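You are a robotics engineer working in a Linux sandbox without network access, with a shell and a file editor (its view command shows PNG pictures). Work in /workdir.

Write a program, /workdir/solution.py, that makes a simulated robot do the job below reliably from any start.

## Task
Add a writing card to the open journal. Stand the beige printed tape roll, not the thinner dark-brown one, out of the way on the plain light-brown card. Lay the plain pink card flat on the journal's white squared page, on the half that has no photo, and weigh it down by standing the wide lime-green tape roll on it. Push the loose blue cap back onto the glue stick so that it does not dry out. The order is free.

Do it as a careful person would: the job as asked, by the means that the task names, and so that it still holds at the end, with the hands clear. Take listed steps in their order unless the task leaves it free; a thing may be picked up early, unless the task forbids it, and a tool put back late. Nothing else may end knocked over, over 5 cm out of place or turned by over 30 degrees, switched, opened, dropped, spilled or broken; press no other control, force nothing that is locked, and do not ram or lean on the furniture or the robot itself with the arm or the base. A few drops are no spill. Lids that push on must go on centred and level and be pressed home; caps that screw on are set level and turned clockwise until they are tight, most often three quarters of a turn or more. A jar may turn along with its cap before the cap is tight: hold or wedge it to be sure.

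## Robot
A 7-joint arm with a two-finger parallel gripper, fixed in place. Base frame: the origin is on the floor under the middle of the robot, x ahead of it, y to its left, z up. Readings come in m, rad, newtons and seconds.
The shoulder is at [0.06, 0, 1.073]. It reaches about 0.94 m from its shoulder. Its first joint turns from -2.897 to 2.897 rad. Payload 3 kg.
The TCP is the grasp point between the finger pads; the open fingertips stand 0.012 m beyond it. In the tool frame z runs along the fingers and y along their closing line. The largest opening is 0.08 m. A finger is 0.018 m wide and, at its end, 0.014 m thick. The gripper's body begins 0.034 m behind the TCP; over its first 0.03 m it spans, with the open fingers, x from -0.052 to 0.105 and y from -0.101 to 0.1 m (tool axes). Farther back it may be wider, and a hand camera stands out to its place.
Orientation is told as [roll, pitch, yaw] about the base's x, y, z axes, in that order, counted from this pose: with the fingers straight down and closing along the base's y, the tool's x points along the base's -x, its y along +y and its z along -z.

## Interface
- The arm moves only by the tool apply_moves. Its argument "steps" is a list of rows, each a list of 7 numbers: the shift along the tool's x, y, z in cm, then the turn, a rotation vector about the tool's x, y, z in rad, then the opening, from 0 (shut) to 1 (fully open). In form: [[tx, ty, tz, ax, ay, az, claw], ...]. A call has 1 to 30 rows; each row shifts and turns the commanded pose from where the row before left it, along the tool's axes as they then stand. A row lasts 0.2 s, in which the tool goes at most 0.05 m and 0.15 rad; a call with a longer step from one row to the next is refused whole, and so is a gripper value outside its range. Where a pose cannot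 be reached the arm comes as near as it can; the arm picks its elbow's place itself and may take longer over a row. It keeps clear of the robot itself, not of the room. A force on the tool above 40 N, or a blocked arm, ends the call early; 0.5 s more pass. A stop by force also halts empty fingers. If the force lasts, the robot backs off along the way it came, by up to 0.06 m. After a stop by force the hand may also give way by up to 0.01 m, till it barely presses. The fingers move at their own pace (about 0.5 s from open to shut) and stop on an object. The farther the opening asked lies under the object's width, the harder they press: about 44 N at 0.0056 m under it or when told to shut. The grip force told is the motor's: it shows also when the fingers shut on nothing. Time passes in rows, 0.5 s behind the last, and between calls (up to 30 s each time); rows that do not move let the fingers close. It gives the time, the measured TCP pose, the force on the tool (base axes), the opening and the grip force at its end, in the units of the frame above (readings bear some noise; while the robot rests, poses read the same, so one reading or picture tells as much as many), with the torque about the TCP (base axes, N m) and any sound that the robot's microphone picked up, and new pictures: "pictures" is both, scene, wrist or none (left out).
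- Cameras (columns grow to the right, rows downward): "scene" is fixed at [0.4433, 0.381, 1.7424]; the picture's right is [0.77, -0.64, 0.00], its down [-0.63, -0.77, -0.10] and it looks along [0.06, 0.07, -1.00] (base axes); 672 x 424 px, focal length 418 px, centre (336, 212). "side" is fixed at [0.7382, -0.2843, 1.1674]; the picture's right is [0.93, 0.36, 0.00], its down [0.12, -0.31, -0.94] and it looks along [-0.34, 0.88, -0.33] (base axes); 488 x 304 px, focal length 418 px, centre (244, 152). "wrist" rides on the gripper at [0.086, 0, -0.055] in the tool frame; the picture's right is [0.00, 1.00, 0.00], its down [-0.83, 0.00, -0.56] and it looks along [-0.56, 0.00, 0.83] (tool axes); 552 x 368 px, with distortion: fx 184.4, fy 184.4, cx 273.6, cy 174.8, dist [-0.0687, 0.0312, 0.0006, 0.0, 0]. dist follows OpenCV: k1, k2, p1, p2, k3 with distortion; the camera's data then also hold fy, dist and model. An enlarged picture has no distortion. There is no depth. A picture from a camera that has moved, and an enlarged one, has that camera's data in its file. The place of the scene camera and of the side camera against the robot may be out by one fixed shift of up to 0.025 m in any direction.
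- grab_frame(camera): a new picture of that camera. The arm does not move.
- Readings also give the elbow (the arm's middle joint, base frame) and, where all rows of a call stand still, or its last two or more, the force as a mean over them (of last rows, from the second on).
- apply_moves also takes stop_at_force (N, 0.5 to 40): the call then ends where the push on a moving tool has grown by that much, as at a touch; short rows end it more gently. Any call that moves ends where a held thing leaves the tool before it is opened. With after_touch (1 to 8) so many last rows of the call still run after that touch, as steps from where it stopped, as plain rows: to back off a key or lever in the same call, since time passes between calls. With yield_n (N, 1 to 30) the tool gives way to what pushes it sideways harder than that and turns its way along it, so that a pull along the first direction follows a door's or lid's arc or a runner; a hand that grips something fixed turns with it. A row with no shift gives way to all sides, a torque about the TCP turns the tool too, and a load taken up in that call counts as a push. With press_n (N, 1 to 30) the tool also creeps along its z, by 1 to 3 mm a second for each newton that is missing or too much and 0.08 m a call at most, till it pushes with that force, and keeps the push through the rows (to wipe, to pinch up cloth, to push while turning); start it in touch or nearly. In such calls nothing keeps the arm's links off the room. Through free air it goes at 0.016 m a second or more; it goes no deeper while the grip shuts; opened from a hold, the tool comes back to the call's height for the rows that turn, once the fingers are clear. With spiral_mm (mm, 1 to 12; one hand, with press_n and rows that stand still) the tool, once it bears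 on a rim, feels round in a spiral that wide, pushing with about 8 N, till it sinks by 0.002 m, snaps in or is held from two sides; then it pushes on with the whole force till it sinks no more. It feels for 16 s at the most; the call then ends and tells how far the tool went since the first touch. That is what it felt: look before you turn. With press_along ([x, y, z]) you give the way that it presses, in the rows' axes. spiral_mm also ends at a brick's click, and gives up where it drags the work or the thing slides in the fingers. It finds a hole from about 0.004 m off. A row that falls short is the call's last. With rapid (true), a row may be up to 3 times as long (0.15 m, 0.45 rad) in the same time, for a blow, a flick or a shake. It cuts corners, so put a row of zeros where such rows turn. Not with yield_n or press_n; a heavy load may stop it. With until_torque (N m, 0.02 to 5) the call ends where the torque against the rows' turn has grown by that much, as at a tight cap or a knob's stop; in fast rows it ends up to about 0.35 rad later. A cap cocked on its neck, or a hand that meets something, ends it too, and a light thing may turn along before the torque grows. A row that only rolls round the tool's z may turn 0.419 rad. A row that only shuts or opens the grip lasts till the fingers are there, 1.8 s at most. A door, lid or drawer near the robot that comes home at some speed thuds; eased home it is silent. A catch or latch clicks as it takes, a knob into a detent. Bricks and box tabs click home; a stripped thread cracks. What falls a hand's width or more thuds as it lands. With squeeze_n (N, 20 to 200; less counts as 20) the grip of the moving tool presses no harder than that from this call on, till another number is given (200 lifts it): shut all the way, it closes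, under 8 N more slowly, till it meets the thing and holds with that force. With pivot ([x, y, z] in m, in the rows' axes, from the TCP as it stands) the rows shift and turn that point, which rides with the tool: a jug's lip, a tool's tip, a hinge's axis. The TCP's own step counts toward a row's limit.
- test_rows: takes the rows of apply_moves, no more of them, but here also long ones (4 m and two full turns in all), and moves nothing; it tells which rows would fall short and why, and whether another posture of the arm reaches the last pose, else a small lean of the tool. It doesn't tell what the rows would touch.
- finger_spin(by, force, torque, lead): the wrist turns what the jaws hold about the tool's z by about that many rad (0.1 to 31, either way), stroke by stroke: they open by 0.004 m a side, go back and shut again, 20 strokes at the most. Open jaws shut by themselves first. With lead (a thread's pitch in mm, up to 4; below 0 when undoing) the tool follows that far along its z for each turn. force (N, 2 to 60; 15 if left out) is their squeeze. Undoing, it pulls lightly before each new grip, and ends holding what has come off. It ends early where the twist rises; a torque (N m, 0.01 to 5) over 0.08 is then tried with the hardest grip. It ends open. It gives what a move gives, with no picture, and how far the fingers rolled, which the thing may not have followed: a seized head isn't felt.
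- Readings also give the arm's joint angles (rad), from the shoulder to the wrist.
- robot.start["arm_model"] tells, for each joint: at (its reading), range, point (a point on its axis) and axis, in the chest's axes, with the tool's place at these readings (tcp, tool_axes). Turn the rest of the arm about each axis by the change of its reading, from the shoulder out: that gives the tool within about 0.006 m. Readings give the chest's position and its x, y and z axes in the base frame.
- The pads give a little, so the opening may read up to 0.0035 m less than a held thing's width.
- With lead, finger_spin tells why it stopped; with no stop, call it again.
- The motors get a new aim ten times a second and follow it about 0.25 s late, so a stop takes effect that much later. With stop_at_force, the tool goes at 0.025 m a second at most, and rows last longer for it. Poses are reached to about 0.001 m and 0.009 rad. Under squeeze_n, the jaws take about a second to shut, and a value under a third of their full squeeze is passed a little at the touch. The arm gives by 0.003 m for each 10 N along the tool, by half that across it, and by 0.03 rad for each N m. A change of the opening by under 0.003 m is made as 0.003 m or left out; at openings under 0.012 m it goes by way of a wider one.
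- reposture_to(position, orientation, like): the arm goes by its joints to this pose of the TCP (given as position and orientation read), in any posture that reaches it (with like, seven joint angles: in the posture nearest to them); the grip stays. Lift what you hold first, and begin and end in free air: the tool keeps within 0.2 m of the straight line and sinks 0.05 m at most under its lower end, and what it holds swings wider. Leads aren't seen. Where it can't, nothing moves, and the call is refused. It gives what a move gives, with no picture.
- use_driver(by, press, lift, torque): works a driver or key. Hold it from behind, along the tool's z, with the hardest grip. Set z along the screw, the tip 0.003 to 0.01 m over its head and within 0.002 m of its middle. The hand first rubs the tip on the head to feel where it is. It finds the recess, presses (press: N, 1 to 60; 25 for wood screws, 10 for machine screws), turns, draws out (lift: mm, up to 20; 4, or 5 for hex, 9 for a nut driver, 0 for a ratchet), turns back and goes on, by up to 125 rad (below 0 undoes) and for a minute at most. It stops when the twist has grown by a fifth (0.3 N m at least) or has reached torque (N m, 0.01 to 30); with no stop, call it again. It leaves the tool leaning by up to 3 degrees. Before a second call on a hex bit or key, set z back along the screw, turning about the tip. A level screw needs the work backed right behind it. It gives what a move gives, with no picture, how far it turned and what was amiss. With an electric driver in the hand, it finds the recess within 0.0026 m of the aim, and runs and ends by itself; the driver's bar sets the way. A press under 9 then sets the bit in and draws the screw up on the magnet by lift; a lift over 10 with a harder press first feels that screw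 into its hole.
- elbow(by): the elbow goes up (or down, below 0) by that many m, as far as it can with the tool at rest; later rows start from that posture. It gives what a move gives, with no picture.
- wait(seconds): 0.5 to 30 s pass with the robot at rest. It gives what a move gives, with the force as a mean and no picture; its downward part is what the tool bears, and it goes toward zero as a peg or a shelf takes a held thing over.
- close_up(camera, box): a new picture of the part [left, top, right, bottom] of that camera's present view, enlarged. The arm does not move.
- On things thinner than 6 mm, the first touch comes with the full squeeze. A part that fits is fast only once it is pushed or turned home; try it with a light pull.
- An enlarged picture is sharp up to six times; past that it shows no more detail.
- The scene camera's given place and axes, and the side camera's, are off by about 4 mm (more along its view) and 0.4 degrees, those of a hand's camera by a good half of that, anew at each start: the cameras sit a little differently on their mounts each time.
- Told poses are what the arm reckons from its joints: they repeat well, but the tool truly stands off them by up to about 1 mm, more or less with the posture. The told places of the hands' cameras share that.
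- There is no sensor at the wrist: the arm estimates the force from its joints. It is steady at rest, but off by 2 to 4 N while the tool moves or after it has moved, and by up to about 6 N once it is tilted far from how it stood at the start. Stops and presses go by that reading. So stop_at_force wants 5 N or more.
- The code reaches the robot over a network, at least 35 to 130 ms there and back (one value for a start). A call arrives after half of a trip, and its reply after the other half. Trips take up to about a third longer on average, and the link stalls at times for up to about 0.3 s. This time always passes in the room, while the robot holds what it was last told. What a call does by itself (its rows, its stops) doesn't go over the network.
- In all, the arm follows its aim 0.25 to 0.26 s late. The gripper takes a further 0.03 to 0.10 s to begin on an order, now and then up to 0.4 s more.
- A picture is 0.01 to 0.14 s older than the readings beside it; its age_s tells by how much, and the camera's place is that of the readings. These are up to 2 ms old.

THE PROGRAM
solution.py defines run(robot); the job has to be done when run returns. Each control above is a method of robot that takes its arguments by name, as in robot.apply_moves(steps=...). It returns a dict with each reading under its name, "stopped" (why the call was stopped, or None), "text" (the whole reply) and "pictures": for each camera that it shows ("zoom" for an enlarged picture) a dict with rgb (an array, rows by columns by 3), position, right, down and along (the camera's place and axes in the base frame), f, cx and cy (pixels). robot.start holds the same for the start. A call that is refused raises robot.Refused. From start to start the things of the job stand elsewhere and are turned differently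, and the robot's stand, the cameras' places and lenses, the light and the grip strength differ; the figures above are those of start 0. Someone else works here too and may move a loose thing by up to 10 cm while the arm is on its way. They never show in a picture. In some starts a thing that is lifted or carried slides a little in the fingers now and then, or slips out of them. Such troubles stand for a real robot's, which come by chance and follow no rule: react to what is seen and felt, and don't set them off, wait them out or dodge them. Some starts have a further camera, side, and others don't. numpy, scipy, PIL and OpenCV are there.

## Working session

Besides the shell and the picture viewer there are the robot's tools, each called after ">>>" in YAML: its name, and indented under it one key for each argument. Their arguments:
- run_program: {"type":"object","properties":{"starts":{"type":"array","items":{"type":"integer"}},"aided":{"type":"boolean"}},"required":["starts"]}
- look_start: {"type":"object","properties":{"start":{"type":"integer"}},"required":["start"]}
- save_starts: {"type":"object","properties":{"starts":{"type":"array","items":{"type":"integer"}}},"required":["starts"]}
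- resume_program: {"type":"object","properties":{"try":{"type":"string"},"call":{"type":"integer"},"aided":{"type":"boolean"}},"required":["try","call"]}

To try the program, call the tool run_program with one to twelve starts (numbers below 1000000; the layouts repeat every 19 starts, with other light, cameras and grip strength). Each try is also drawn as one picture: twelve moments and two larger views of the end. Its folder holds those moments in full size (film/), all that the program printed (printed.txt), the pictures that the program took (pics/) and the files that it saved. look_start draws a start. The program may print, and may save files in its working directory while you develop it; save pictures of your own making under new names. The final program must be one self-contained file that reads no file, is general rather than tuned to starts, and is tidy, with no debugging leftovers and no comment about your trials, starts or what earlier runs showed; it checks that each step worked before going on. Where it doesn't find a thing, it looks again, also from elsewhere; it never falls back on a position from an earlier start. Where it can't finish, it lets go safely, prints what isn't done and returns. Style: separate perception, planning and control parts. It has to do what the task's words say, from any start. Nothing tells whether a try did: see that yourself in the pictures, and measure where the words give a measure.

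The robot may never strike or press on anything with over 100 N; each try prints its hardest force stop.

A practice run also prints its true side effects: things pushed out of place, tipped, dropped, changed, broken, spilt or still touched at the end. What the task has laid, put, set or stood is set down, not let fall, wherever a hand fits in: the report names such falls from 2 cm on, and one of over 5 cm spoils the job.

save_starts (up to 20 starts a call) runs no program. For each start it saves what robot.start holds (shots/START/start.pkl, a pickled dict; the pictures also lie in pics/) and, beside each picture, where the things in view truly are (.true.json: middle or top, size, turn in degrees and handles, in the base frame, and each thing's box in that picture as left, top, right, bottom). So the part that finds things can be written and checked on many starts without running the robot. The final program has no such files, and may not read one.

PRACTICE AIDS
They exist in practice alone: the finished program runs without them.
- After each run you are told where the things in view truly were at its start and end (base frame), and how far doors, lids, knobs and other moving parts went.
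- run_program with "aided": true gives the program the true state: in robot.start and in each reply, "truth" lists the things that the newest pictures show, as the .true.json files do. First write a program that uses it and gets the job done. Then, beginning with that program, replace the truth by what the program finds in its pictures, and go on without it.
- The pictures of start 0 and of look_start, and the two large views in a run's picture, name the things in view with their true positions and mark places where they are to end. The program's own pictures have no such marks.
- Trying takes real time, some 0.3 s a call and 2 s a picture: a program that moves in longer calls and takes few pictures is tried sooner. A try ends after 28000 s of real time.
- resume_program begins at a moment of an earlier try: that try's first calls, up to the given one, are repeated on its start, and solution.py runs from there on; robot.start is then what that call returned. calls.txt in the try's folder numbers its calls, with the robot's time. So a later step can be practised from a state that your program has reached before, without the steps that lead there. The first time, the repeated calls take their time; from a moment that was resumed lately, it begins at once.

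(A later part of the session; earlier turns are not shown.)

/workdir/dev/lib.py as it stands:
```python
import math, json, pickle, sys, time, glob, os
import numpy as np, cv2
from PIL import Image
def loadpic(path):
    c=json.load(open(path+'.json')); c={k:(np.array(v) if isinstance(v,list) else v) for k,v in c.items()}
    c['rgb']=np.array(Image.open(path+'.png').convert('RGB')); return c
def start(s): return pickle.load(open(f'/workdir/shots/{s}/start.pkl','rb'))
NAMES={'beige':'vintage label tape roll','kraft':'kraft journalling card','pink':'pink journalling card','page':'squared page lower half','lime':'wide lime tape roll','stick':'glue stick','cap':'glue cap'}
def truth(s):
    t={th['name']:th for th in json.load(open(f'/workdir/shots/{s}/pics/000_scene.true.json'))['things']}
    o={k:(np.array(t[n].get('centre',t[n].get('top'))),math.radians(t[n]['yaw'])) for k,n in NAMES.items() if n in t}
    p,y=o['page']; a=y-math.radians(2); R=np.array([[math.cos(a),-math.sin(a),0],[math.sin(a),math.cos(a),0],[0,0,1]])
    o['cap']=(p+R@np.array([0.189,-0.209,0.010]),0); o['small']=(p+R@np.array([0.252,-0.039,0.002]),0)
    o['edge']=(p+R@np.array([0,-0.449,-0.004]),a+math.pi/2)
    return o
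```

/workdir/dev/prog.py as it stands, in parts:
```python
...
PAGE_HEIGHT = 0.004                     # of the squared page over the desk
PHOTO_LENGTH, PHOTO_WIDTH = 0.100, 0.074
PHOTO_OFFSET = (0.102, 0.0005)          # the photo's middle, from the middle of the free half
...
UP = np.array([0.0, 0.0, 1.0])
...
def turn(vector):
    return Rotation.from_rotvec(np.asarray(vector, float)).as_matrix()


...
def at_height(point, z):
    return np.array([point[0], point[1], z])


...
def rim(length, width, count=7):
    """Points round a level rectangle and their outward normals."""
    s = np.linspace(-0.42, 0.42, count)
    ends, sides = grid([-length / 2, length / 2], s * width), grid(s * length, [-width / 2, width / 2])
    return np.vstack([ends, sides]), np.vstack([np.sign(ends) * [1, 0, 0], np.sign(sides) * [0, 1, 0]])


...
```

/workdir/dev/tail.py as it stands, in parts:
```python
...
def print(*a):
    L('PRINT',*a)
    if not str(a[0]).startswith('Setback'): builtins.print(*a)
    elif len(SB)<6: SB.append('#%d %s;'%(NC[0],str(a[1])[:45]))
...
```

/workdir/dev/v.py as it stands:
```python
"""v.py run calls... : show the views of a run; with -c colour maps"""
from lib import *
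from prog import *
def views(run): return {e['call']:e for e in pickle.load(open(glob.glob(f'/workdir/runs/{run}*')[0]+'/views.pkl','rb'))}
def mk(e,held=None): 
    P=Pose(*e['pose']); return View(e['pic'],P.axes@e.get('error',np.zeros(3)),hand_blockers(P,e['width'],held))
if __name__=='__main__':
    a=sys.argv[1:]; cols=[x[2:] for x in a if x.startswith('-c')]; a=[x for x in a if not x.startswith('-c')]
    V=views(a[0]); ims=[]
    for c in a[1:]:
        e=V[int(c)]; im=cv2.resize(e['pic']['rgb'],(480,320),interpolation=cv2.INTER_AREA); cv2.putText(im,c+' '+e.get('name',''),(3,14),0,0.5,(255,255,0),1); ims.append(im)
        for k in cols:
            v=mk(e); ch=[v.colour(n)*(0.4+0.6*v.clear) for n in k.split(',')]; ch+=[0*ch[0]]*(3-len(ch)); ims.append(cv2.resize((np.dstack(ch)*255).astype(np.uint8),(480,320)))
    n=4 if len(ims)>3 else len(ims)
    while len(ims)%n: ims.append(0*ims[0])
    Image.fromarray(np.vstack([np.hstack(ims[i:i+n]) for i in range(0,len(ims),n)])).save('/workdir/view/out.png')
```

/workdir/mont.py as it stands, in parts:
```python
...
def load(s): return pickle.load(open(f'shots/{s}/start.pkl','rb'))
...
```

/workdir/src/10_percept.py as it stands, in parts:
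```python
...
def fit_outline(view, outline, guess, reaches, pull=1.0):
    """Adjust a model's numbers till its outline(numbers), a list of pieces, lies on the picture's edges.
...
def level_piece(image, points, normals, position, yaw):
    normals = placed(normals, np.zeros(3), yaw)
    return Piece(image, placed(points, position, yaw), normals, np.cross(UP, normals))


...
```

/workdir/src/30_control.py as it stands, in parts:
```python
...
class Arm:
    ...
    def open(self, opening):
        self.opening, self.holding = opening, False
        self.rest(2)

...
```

>>> run_program:
  starts: [9,7]
  aided: true

```text
start 9: the program ran to its end; ended at 389 s after 252 calls; force stops 0; side effects: none; picture: runs/021_start9/film.png
truly, at the start (base frame, m): vintage label tape roll middle [0.598, 0.552, 0.767], turned 152.0 degrees; kraft journalling card middle [0.228, 0.457, 0.75], turned -107.0 degrees; pink journalling card middle [0.327, 0.315, 0.75], turned 86.0 degrees; squared page lower half top [0.58, 0.55, 0.754], turned -43.0 degrees; wide lime tape roll middle [0.417, 0.758, 0.766], turned 112.0 degrees; glue stick middle [0.637, -0.063, 0.79], turned -111.0 degrees; glue cap middle [0.566, 0.269, 0.764], turned -45.0 degrees
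truly, at the end (base frame, m): vintage label tape roll middle [0.23, 0.459, 0.763], turned 176.0 degrees; kraft journalling card middle [0.228, 0.458, 0.75], turned -107.0 degrees; pink journalling card middle [0.574, 0.55, 0.755], turned 136.0 degrees; squared page lower half top [0.58, 0.55, 0.754], turned -43.0 degrees; wide lime tape roll middle [0.576, 0.548, 0.771], turned -164.0 degrees; glue stick middle [0.637, -0.063, 0.79], turned -111.0 degrees; glue cap middle [0.637, -0.063, 0.829], turned -109.0 degrees; double-sided tape roll middle [0.761, 0.212, 0.754], turned -138.0 degrees; botanical book page middle [0.804, 0.269, 0.75], its own corners [[0.714, 0.233, 0.75], [0.822, 0.175, 0.75], [0.893, 0.305, 0.75], [0.785, 0.363, 0.75]], 100% lying open; playground photo middle [0.791, 0.285, 0.751], its own corners [[0.728, 0.261, 0.751], [0.791, 0.218, 0.751], [0.854, 0.31, 0.751], [0.791, 0.353, 0.751]], 100% lying open; poem page middle [0.878, 0.233, 0.751], its own corners [[0.762, 0.275, 0.751], [0.814, 0.128, 0.75], [0.991, 0.192, 0.763], [0.942, 0.338, 0.75]], 100% lying open; small kraft tape roll middle [0.731, 0.344, 0.756], turned -123.0 degrees
truly, parts that move: bead page marker turns from -100 (shut) to 100 (open) degrees: 0.4 at the start, 0.4 to 0.4 on the way, 0.4 at the end; bead page marker turns from -100 (shut) to 100 (open) degrees: 0.4 at the start, 0.4 to 0.4 on the way, 0.4 at the end; squared page turns from 0 (shut) to 180 (open) degrees: 180 at the start, 180 to 180 on the way, 180 at the end; journal front cover turns from 0 (shut) to 180 (open) degrees: 180 at the start, 180 to 180 on the way, 180 at the end; checked page turns from 0 (shut) to 180 (open) degrees: -0 at the start, -0 to -0 on the way, -0 at the end; tea-stained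 page turns from 0 (shut) to 180 (open) degrees: -0 at the start, -0 to -0 on the way, -0 at the end; blue page turns from 0 (shut) to 180 (open) degrees: -0 at the start, -0 to -0 on the way, -0 at the end; page marker knot turns from -85 (shut) to 85 (open) degrees: -0 at the start, -0 to -0 on the way, -0 at the end
All done.
card [1.3 2.9] -1 lime [ 0.3 -3.1] beige [ 1.4 -0.8] | #163 the lime roll has moved; #204 it slipped out of the fingers;

start 7: the program ran to its end; ended at 274 s after 201 calls; force stops 0; side effects: none; picture: runs/021_start7/film.png
truly, at the start (base frame, m): vintage label tape roll middle [0.667, -0.455, 0.767], turned -166.0 degrees; kraft journalling card middle [0.362, -0.337, 0.75], turned -72.0 degrees; pink journalling card middle [0.342, -0.545, 0.75], turned -39.0 degrees; squared page lower half top [0.649, -0.471, 0.754], turned -88.0 degrees; wide lime tape roll middle [0.681, -0.209, 0.766], turned 67.0 degrees; glue stick middle [0.243, -0.613, 0.79], turned -158.0 degrees; black journal pen middle [0.497, -0.106, 0.755], turned -88.0 degrees; beach sticker photo middle [0.566, 0.007, 0.751], turned -90.0 degrees; meadow sticker photo middle [0.566, -0.077, 0.751], turned -90.0 degrees; pen cap middle [0.499, -0.16, 0.756], turned -88.0 degrees; sticker liner board middle [0.63, -0.035, 0.751], turned -90.0 degrees; vintage washi strip middle [0.642, 0.01, 0.751], turned -88.0 degrees; floral washi strip middle [0.642, -0.08, 0.751], turned -89.0 degrees; navy washi strip middle [0.678, 0.01, 0.751], turned -90.0 degrees; cream journalling card middle [0.64, 0.115, 0.75], turned -86.0 degrees; star washi strip middle [0.678, -0.08, 0.751], turned -91.0 degrees
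truly, at the end (base frame, m): vintage label tape roll middle [0.363, -0.339, 0.763], turned -178.0 degrees; kraft journalling card middle [0.363, -0.337, 0.75], turned -72.0 degrees; pink journalling card middle [0.649, -0.465, 0.755], turned -89.0 degrees; squared page lower half top [0.649, -0.471, 0.754], turned -88.0 degrees; wide lime tape roll middle [0.65, -0.467, 0.771], turned 47.0 degrees; glue stick middle [0.243, -0.613, 0.79], turned -157.0 degrees; glue cap middle [0.243, -0.613, 0.829], turned -102.0 degrees; bead page marker middle [0.593, -0.538, 0.755], turned to 0.4 degrees (shut -100.0, open 100.0); bead page marker middle [0.592, -0.521, 0.755], turned to 0.4 degrees (shut -100.0, open 100.0); double-sided tape roll middle [0.538, -0.838, 0.754], turned 177.0 degrees; small kraft tape roll middle [0.61, -0.723, 0.756], turned -168.0 degrees; playground photo middle [0.611, -0.808, 0.751], its own corners [[0.549, -0.781, 0.751], [0.563, -0.856, 0.751], [0.673, -0.835, 0.751], [0.659, -0.76, 0.751]], 100% lying open; botanical book page middle [0.608, -0.828, 0.75], its own corners [[0.52, -0.79, 0.75], [0.555, -0.908, 0.75], [0.697, -0.866, 0.75], [0.662, -0.748, 0.75]], 100% lying open
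truly, parts that move: bead page marker turns from -100 (shut) to 100 (open) degrees: 0.4 at the start, 0.4 to 0.4 on the way, 0.4 at the end; bead page marker turns from -100 (shut) to 100 (open) degrees: 0.4 at the start, 0.4 to 0.4 on the way, 0.4 at the end; checked page turns from 0 (shut) to 180 (open) degrees: -0 at the start, -0 to -0 on the way, -0 at the end; tea-stained page turns from 0 (shut) to 180 (open) degrees: -0 at the start, -0 to -0 on the way, -0 at the end; blue page turns from 0 (shut) to 180 (open) degrees: -0 at the start, -0 to -0 on the way, -0 at the end; squared page turns from 0 (shut) to 180 (open) degrees: 180 at the start, 180 to 180 on the way, 180 at the end; journal front cover turns from 0 (shut) to 180 (open) degrees: 180 at the start, 180 to 180 on the way, 180 at the end; wallet flap turns from 179 (shut) to 0 (open) degrees: -0 at the start, -0 to -0 on the way, -0 at the end
All done.
card [0.6 2. ] 1 lime [ 0.  -2.3] beige [-0.  -1.6] |
```

```bash
cd /workdir; for s in 7 9; do grep "SEE page" runs/021_start$s/log.txt | cut -c1-100; sed -n '/^put_card_down/,/^locate lime/p' runs/021_start$s/log.txt | cut -c1-150 | head -22; done; sed -n '/^slide_card/,/^pinch_card/p' runs/021_start9/log.txt | grep "SEE\|slide " | cut -c1-130; tail -1 runs/021_start9/log.txt
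```

```text
  #12 SEE page [ 0.6501 -0.4673  0.7513] 1.6 score 0.49 err [1.1 3.7]
  #62 SEE page [ 0.6502 -0.4678  0.7513] 1.6 score 0.66 err [1.2 3.2]
  #122 SEE page [ 0.6498 -0.4688  0.7513] 0.6 score 0.66 err [0.8 2.2]
  #132 SEE page [ 0.6489 -0.4676  0.7513] 1.5 score 0.66 err [-0.1  3.4]
  #194 SEE page [ 0.649  -0.4679  0.7513] 0.3 score 0.66 err [0.  3.1]
put_card_down
  #120 apply 1  t 174.3 [0.2112, -0.4806, 0.8478] F [4.0, -1.3, 1.6] w 0.0003 
   TRUE pink jour [0.663, -0.465, 0.821] -88.0 43
  #121 apply 15  t 177.9 [0.6349, -0.4679, 0.8486] F [2.8, -1.3, 0.3] w 0.0003 
  #122 SEE page [ 0.6498 -0.4688  0.7513] 0.6 score 0.66 err [0.8 2.2]
   TRUE pink jour [0.664, -0.465, 0.79] -88.0 43
  #123 apply 8 {'stop_at_force': 6} t 180.3 [0.6352, -0.4669, 0.8173] F [3.7, -1.5, 2.3] w 0.0003 
   TRUE pink jour [0.658, -0.465, 0.784] -89.0 35
  #124 apply 2  t 181.5 [0.6352, -0.4669, 0.8173] F [3.8, -1.5, 2.3] w 0.0304 
   TRUE pink jour [0.649, -0.465, 0.755] -89.0 0
  #125 apply 15  t 185.1 [0.5945, -0.4701, 0.7845] F [2.3, -1.3, 2.2] w 0.0304 
  #126 apply 3  t 186.3 [0.5938, -0.4694, 0.8238] F [2.1, 0.1, 0.6] w 0.0304 
slide_card page
locate pink card
  #127 apply 2  t 187.3 [0.5935, -0.47, 0.895] F [2.0, -1.8, 0.9] w 0.0304 
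  #128 apply 11  t 190.1 [0.65, -0.4679, 0.901] F [-0.2, -0.2, 1.0] w 0.0304 
  #129 SEE pink card [ 0.6497 -0.4658  0.7553] 1.0 score 0.99 err [ 0.7 -0.8]
locate pink card
  #130 apply 1  t 191.0 [0.6504, -0.4655, 0.9019] F [-0.3, -1.3, 0.7] w 0.0304 
  #131 SEE pink card [ 0.6498 -0.4661  0.7553] 1.0 score 0.99 err [ 0.8 -1.1]
  #132 SEE page [ 0.6489 -0.4676  0.7513] 1.5 score 0.66 err [-0.1  3.4]
locate lime roll
  #12 SEE page [0.5799 0.551  0.7532] 47.0 score 0.46 err [-0.1  1. ]
  #63 SEE page [0.5799 0.5512 0.7503] 47.0 score 0.66 err [-0.1  1.2]
  #142 SEE page [0.5805 0.5516 0.7503] 46.6 score 0.66 err [0.5 1.6]
  #152 SEE page [0.5757 0.5465 0.7503] 46.9 score 0.66 err [-4.3 -3.5]
  #246 SEE page [0.5758 0.5466 0.7503] 46.9 score 0.66 err [-4.2 -3.4]
put_card_down
  #140 apply 1  t 229.8 [0.542, -0.0343, 0.845] F [0.4, 0.6, -2.2] w 0.0004 
   TRUE pink jour [0.588, 0.561, 0.82] 137.0 43
  #141 apply 21  t 234.6 [0.5698, 0.5407, 0.8459] F [0.9, -0.6, -2.0] w 0.0004 
  #142 SEE page [0.5805 0.5516 0.7503] 46.6 score 0.66 err [0.5 1.6]
   TRUE pink jour [0.588, 0.562, 0.791] 137.0 43
  #143 apply 8 {'stop_at_force': 6} t 236.9 [0.5693, 0.5415, 0.8162] F [-0.2, -0.3, -1.1] w 0.0004 
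   TRUE pink jour [0.584, 0.559, 0.784] 137.0 35
  #144 apply 2  t 238.1 [0.5691, 0.5415, 0.8162] F [-0.3, -0.2, -1.4] w 0.0304 
   TRUE pink jour [0.574, 0.55, 0.755] 136.0 0
  #145 apply 17  t 242.7 [0.5417, 0.51, 0.7826] F [1.3, 0.2, 0.1] w 0.0304 
  #146 apply 3  t 243.9 [0.5416, 0.5097, 0.8228] F [-0.1, 0.3, 0.0] w 0.0304 
slide_card page
locate pink card
  #147 apply 2  t 244.9 [0.5413, 0.5101, 0.8944] F [-0.4, 0.1, -1.8] w 0.0304 
  #148 apply 16  t 248.7 [0.5799, 0.551, 0.9] F [-0.1, -0.6, -0.8] w 0.0304 
  #149 SEE pink card [0.5745 0.5493 0.7543] 46.1 score 1.00 err [ 0.5 -0.7]
locate pink card
  #150 apply 1  t 249.6 [0.5751, 0.5492, 0.8997] F [-0.2, 0.0, -0.8] w 0.0304 
  #151 SEE pink card [0.5743 0.5491 0.7543] 46.1 score 1.00 err [ 0.3 -0.9]
  #152 SEE page [0.5757 0.5465 0.7503] 46.9 score 0.66 err [-4.3 -3.5]
locate lime roll
  #69 SEE pink card [0.3276 0.3149 0.7503] 175.7 score 1.00 err [ 0.6 -0.1]
  slide 6 [0.3276 0.3149 0.7503 3.0671] [0.3641 0.2578 0.7503 3.2098] [ 4.71 -0.17  0.06 12.  ] 0.7
  #73 SEE pink card [0.3275 0.314  0.7503] 175.8 score 1.00 err [ 0.5 -1. ]
  #79 SEE pink card [0.3645 0.2574 0.7503] 186.1 score 0.00 err [ 0.5 -0.6]
  slide 5 [0.3645 0.2574 0.7503 3.2473] [0.4009 0.2003 0.7503 3.3825] [ 4.71 -0.17  0.06 12.  ] 0.5
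  #83 SEE pink card [0.3648 0.2565 0.7503] 185.9 score 0.00 err [ 0.8 -1.5]
  #89 SEE pink card [0.4008 0.199  0.7503] 196.3 score 0.00 err [ 0.8 -1. ]
  slide 4 [0.4008 0.199  0.7503 3.426 ] [0.4373 0.1422 0.7503 3.5503] [ 4.71 -0.17  0.06 12.  ] 0.4
  #93 SEE pink card [0.4015 0.1983 0.7503] 196.4 score 0.00 err [ 1.5 -1.7]
  #99 SEE pink card [0.4379 0.1427 0.7503] 205.8 score 0.00 err [-0.1 -0.3]
  slide 3 [0.4379 0.1427 0.7503 3.5918] [0.4741 0.0858 0.7503 3.7023] [ 1.57 -0.17  0.06 12.  ] 0.2
  #103 SEE pink card [0.4378 0.1439 0.7503] 205.9 score 0.00 err [-0.2  0.9]
  #109 SEE pink card [0.4766 0.0842 0.7503] 214.7 score 0.00 err [ 0.6 -0.8]
  slide 2 [0.4766 0.0842 0.7503 3.7473] [0.5116 0.0281 0.7503 3.8354] [ 1.57 -0.17  0.06 12.  ] 0.1
  #113 SEE pink card [0.4763 0.0848 0.7503] 214.6 score 0.00 err [ 0.3 -0.2]
  #119 SEE pink card [0.5126 0.0263 0.7503] 221.2 score 0.00 err [ 0.6 -0.7]
  slide 1 [0.5126 0.0263 0.7503 3.8601] [ 0.5466 -0.0279  0.7503  3.9234] [ 1.57  0.17  0.06 12.  ] 0.0
  #123 SEE pink card [0.5116 0.027  0.7503] 221.2 score 0.00 err [-0.4  0. ]
  #129 SEE pink card [ 0.5475 -0.028   0.7503] 224.7 score 0.00 err [ 0.5 -1. ]
  #149 SEE pink card [0.5745 0.5493 0.7543] 46.1 score 1.00 err [ 0.5 -0.7]
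  #151 SEE pink card [0.5743 0.5491 0.7543] 46.1 score 1.00 err [ 0.3 -0.9]
  #152 SEE page [0.5757 0.5465 0.7503] 46.9 score 0.66 err [-4.3 -3.5]
  #154 SEE lime roll [0.4163 0.7579 0.7503] -115.6 score 0.95 err [-0.7 -0.1]
  #156 SEE pink card [0.5744 0.5492 0.7543] 46.1 score 1.00 err [ 0.4 -0.8]
  #158 SEE lime roll [0.417  0.7575 0.7503] -116.2 score 0.94 err [-0.  -0.5]
  #161 SEE lime roll [0.4161 0.7565 0.7503] -114.7 score 0.94 err [-0.9 -1.5]
  #163 SEE lime roll [0.41   0.7417 0.7503] -115.0 score 0.94 err [ -7.  -16.3]
  #167 SEE lime roll [0.4174 0.7567 0.7503] -115.8 score 0.93 err [ 0.4 -1.3]
  #169 SEE pink card [0.5744 0.5493 0.7543] 46.1 score 1.00 err [ 0.4 -0.7]
  #171 SEE lime roll [0.4164 0.758  0.7503] -115.1 score 0.94 err [-0.6 -0. ]
  #174 SEE lime roll [0.4188 0.7581 0.7503] 53.9 score 0.72 err [1.8 0.1]
  #176 SEE lime roll [0.4197 0.7591 0.7503] 55.9 score 0.80 err [2.7 1.1]
  #182 SEE pink card [0.5742 0.5498 0.7543] 46.2 score 1.00 err [ 0.2 -0.2]
  #191 SEE lime roll [0.5769 0.5475 0.7543] -136.4 score 0.84 err [ 0.9 -0.5]
  #192 SEE pink card [0.5745 0.5493 0.7543] 46.1 score 1.00 err [ 0.5 -0.7]
  #194 SEE glue stick [ 0.638  -0.0631  0.7503] 175.3 score 0.67 err [ 1.  -0.1]
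  #196 SEE cap [0.5659 0.2683 0.7503] -152.3 score 0.79 err [-0.1 -0.7]
  #199 SEE cap [0.5651 0.2674 0.7503] -151.3 score 0.79 err [-0.9 -1.6]
  #201 SEE cap [0.5648 0.2677 0.7503] -151.4 score 0.79 err [-1.2 -1.3]
  #208 SEE glue stick [ 0.6384 -0.0632  0.7503] 175.3 score 0.68 err [ 1.4 -0.2]
  #210 SEE cap [0.5673 0.2684 0.7503] -152.0 score 0.80 err [0.3 0.4]
  #213 SEE cap [0.5663 0.2671 0.7503] -151.7 score 0.80 err [-0.7 -0.9]
  #215 SEE cap [0.5662 0.2672 0.7503] -151.8 score 0.80 err [-0.8 -0.8]
  #222 SEE glue stick [ 0.6376 -0.063   0.7503] 173.9 score 0.68 err [ 0.6 -0. ]
  #225 SEE glue stick [ 0.6378 -0.0631  0.7503] 174.1 score 0.68 err [ 0.8 -0.1]
  #228 SEE glue stick [ 0.6377 -0.063   0.7503] 174.0 score 0.68 err [ 0.7 -0. ]
  #239 SEE capped stick [ 0.6379 -0.0629  0.7503] 174.5 score 0.91 err [0.9 0.1]
  #242 SEE beige roll [0.2306 0.458  0.7503] -109.8 score 0.54 err [ 0.6 -1. ]
  #243 SEE brown card [0.229  0.4575 0.7503] 163.5 score 1.00 err [ 1.  -0.5]
  #245 SEE pink card [0.5746 0.5491 0.7543] 46.1 score 0.64 err [ 0.6 -0.9]
  #246 SEE page [0.5758 0.5466 0.7503] 46.9 score 0.66 err [-4.2 -3.4]
  #248 SEE lime roll [0.577  0.5476 0.7543] -133.4 score 0.86 err [ 1.  -0.4]
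  #249 SEE pink card [0.5746 0.5495 0.7543] 46.1 score 0.64 err [ 0.6 -0.5]
  #251 SEE capped stick [ 0.6378 -0.0632  0.7503] 174.4 score 0.90 err [ 0.8 -0.2]
real 313.6885070800781 cpu 11.831996955
```

View /workdir/runs/021_start7/film.png

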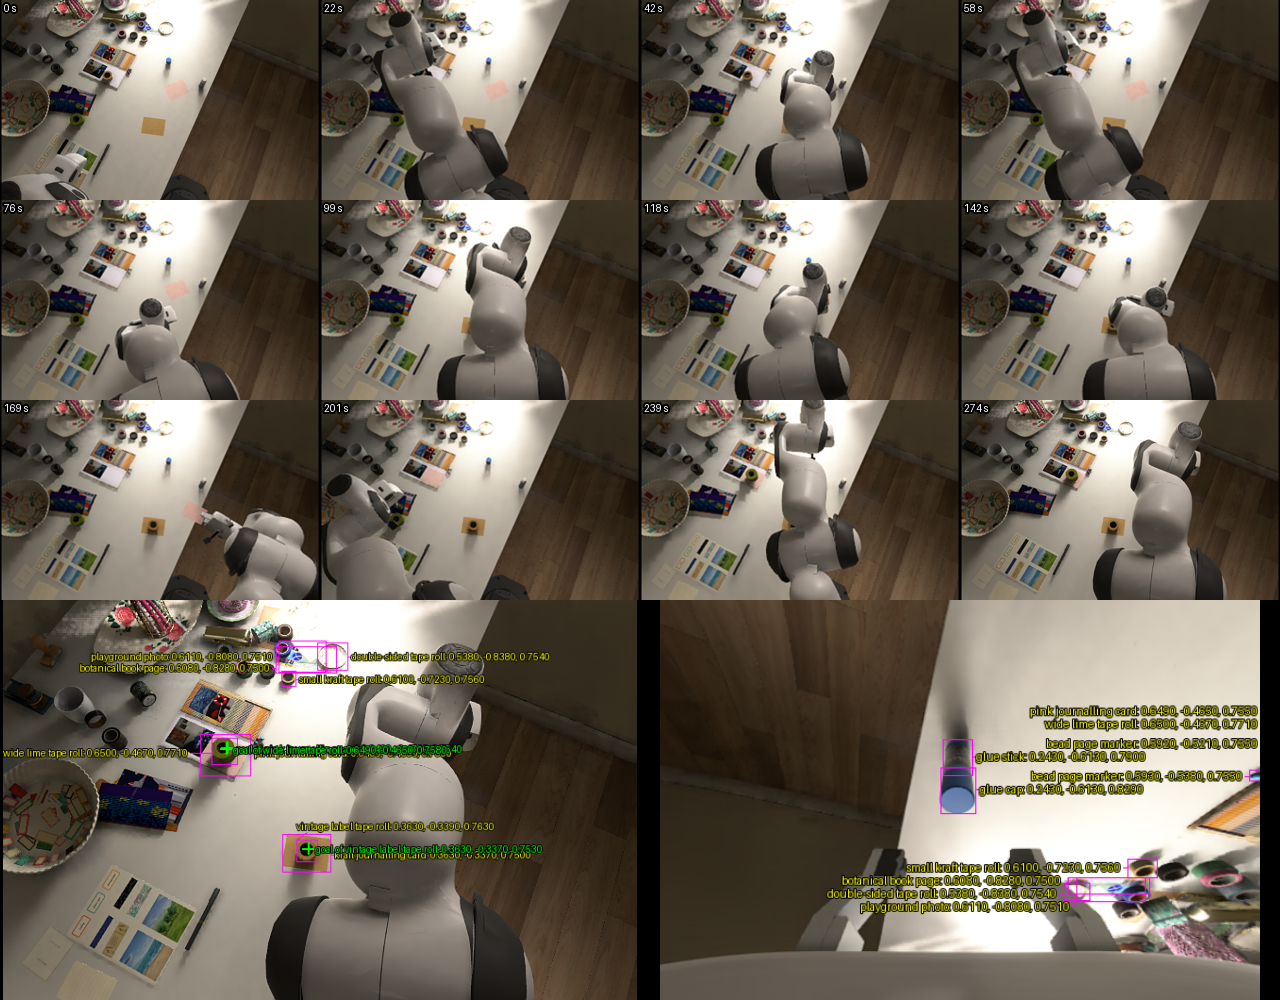

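```bash
cd /workdir/dev; python3 o.py 021_start7:62 021_start9:152 021_start9:163 021_start9:176; python3 - <<'EOF'
from lib import *
for s in range(0,79,4):
    T={}
    for f in glob.glob(f'/workdir/shots/{s}/pics/*.true.json'):
        for th in json.load(open(f))['things']: T[th['name']]=th
    pg=T['squared page lower half']; p=np.array(pg['top']); a=math.radians(pg['yaw'])+math.pi/2
    R=np.array([[math.cos(a),-math.sin(a)],[math.sin(a),math.cos(a)]])
    out=[(n[:14],(((np.array(t.get('centre',t.get('top')))-p)[:2]@R)*1000).round(0).tolist(),t['yaw']-pg['yaw']) for n,t in T.items() if 'photo' in n and np.linalg.norm(np.array(t.get('centre',t.get('top')))-p)<0.13]
    if out: print(s,out)
print(pg)
EOF
```

```text
{'name': 'squared page lower half', 'top': [0.471, 0.699, 0.754], 'size': [0.09, 0.094], 'yaw': 2.0}
```

View /workdir/view/out.png

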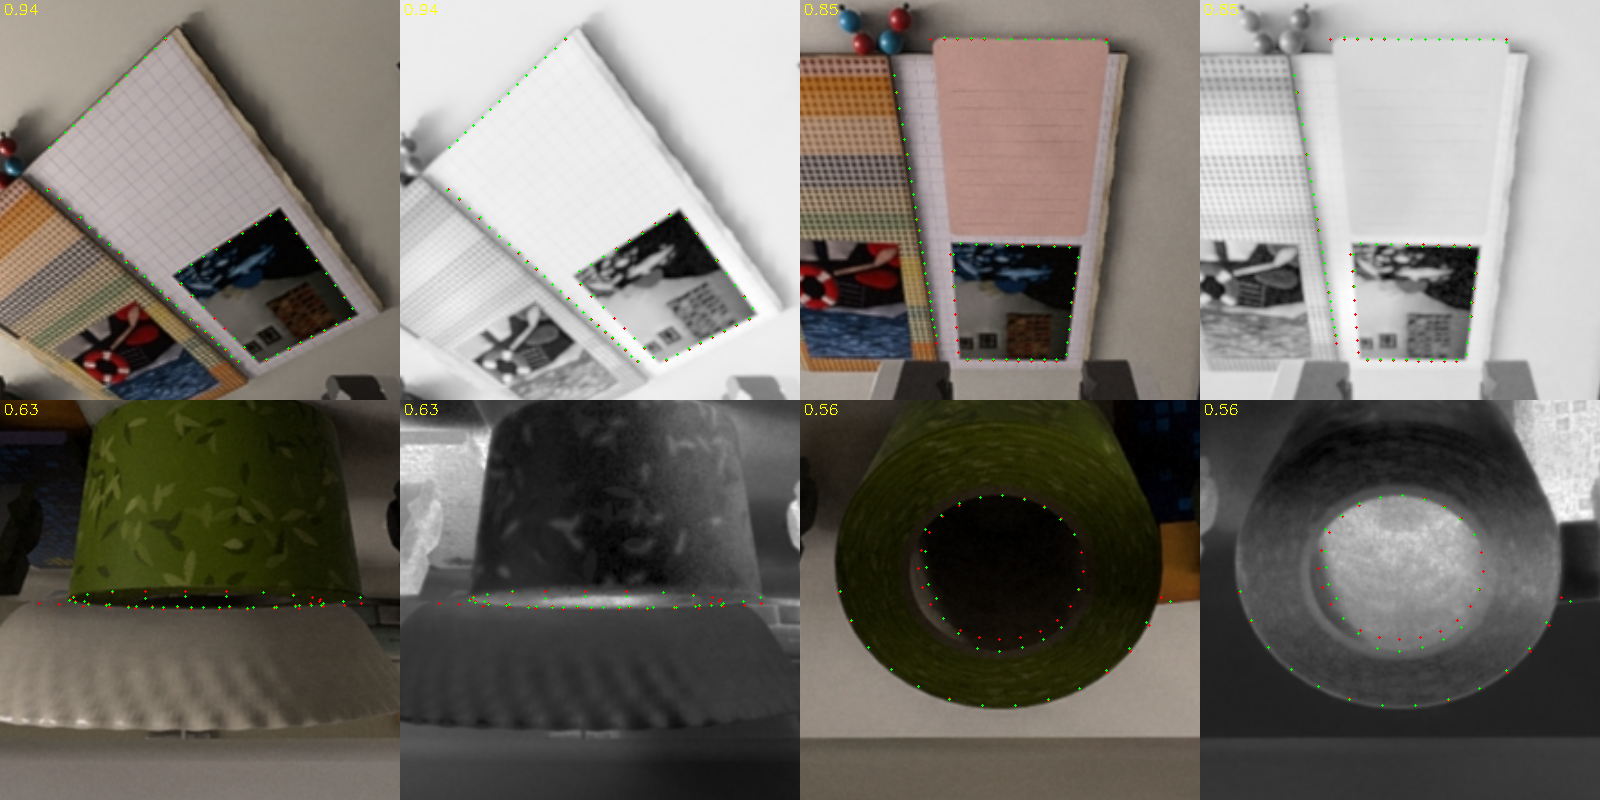

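```bash
cd /workdir/dev; grep -h -A1 "^plan_move" ../runs/021_start*/log.txt | grep -v "^--" | paste - - | cut -c1-170; cat > t22.py <<'EOF'
from v import *
np.set_printoptions(precision=1,suppress=True,linewidth=190)
for run in ['015_start0','016_start1','016_start3','016_start7','016_start9','021_start7','021_start9']:
    V=views(run); out=[]
    for c,e in V.items():
        if e.get('name')!='page' or c<14 or len(out)>1: continue
        t=e['truth']['squared page lower half']; p=at_height(t['top'],0.7503); a=math.radians(t['yaw'])+math.pi/2; view=mk(e)
        photo,pn=rim(PHOTO_LENGTH,PHOTO_WIDTH,8); m=p+turn(a*UP)@[*PHOTO_OFFSET,PAGE_HEIGHT]
        n,sh=fit_outline(view,lambda n:[level_piece(-view.light,photo,pn,at_height(n,m[2]),n[2])],[*m[:2],a],(.008,.005,.003))
        out.append((((at_height(n,p[2])-p)@turn(a*UP))[:2]*1000,round(math.degrees(n[2]-a),1),round(sh,2)))
    print(run,*out)
EOF
python3 t22.py
```

```text
plan_move beige roll	  -> [array([ 0.76, -0.64,  0.77,  0.  ,  0.  , -0.  ]), array([ 0.45, -0.84,  0.77,  0.  ,  0.  , -0.  ])]
plan_move lime roll	  -> [array([ 0.66, -0.33,  0.77,  0.  ,  0.  , -0.  ]), array([ 0.75, -0.67,  0.78,  0.  ,  0.  , -0.  ])]
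plan_move cap glue stick	  -> [array([ 0.76, -1.05,  0.77,  0.  ,  0.  , -0.  ]), array([ 0.64, -1.28,  0.84,  0.  ,  0.  , -0.  ])]
plan_move beige roll	  -> [array([ 0.77,  0.8 ,  0.77,  0.  ,  0.  , -0.  ]), array([ 0.49,  1.22,  0.77,  0.  ,  0.  , -0.  ])]
plan_move lime roll	  -> [array([ 0.84,  1.13,  0.77,  0.  , -0.  , -0.4 ]), array([ 0.75,  0.82,  0.78,  0.  ,  0.  , -0.4 ])]
plan_move lime roll	  -> [array([ 0.84,  1.13,  0.77,  3.  , -0.06, -0.4 ]), array([ 0.75,  0.82,  0.78, -1.5 ,  0.4 ,  0.03])]
plan_move cap glue stick	  -> [array([ 0.57,  0.49,  0.77,  0.  ,  0.  , -0.  ]), array([ 0.58, -0.11,  0.84,  0.  ,  0.  , -0.  ])]
plan_move cap glue stick	  -> [array([ 0.57,  0.49,  0.77,  0.  ,  0.  , -0.  ]), array([ 0.58, -0.11,  0.84,  0.  ,  0.  , -0.  ])]
015_start0 (array([104.4,   0.9]), -1.6, 0.79) (array([104.,   1.]), -1.6, 0.76)
016_start1 (array([105. ,   0.2]), -1.5, 0.89)
016_start3 (array([100.3,  -0.2]), -1.6, 0.71) (array([100.6,  -0.1]), -1.5, 0.72)
016_start7 (array([104. ,  -1.4]), -1.7, 0.88)
016_start9 (array([102.4,  -0.2]), -1.5, 0.63) (array([102.8,  -0.6]), -1.8, 0.68)
021_start7 (array([104.4,  -1.9]), -1.6, 0.88) (array([104.3,  -2.7]), -2.0, 0.85)
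021_start9 (array([103.2,  -0.3]), -1.5, 0.74) (array([103.8,  -0. ]), -1.7, 0.73)
```

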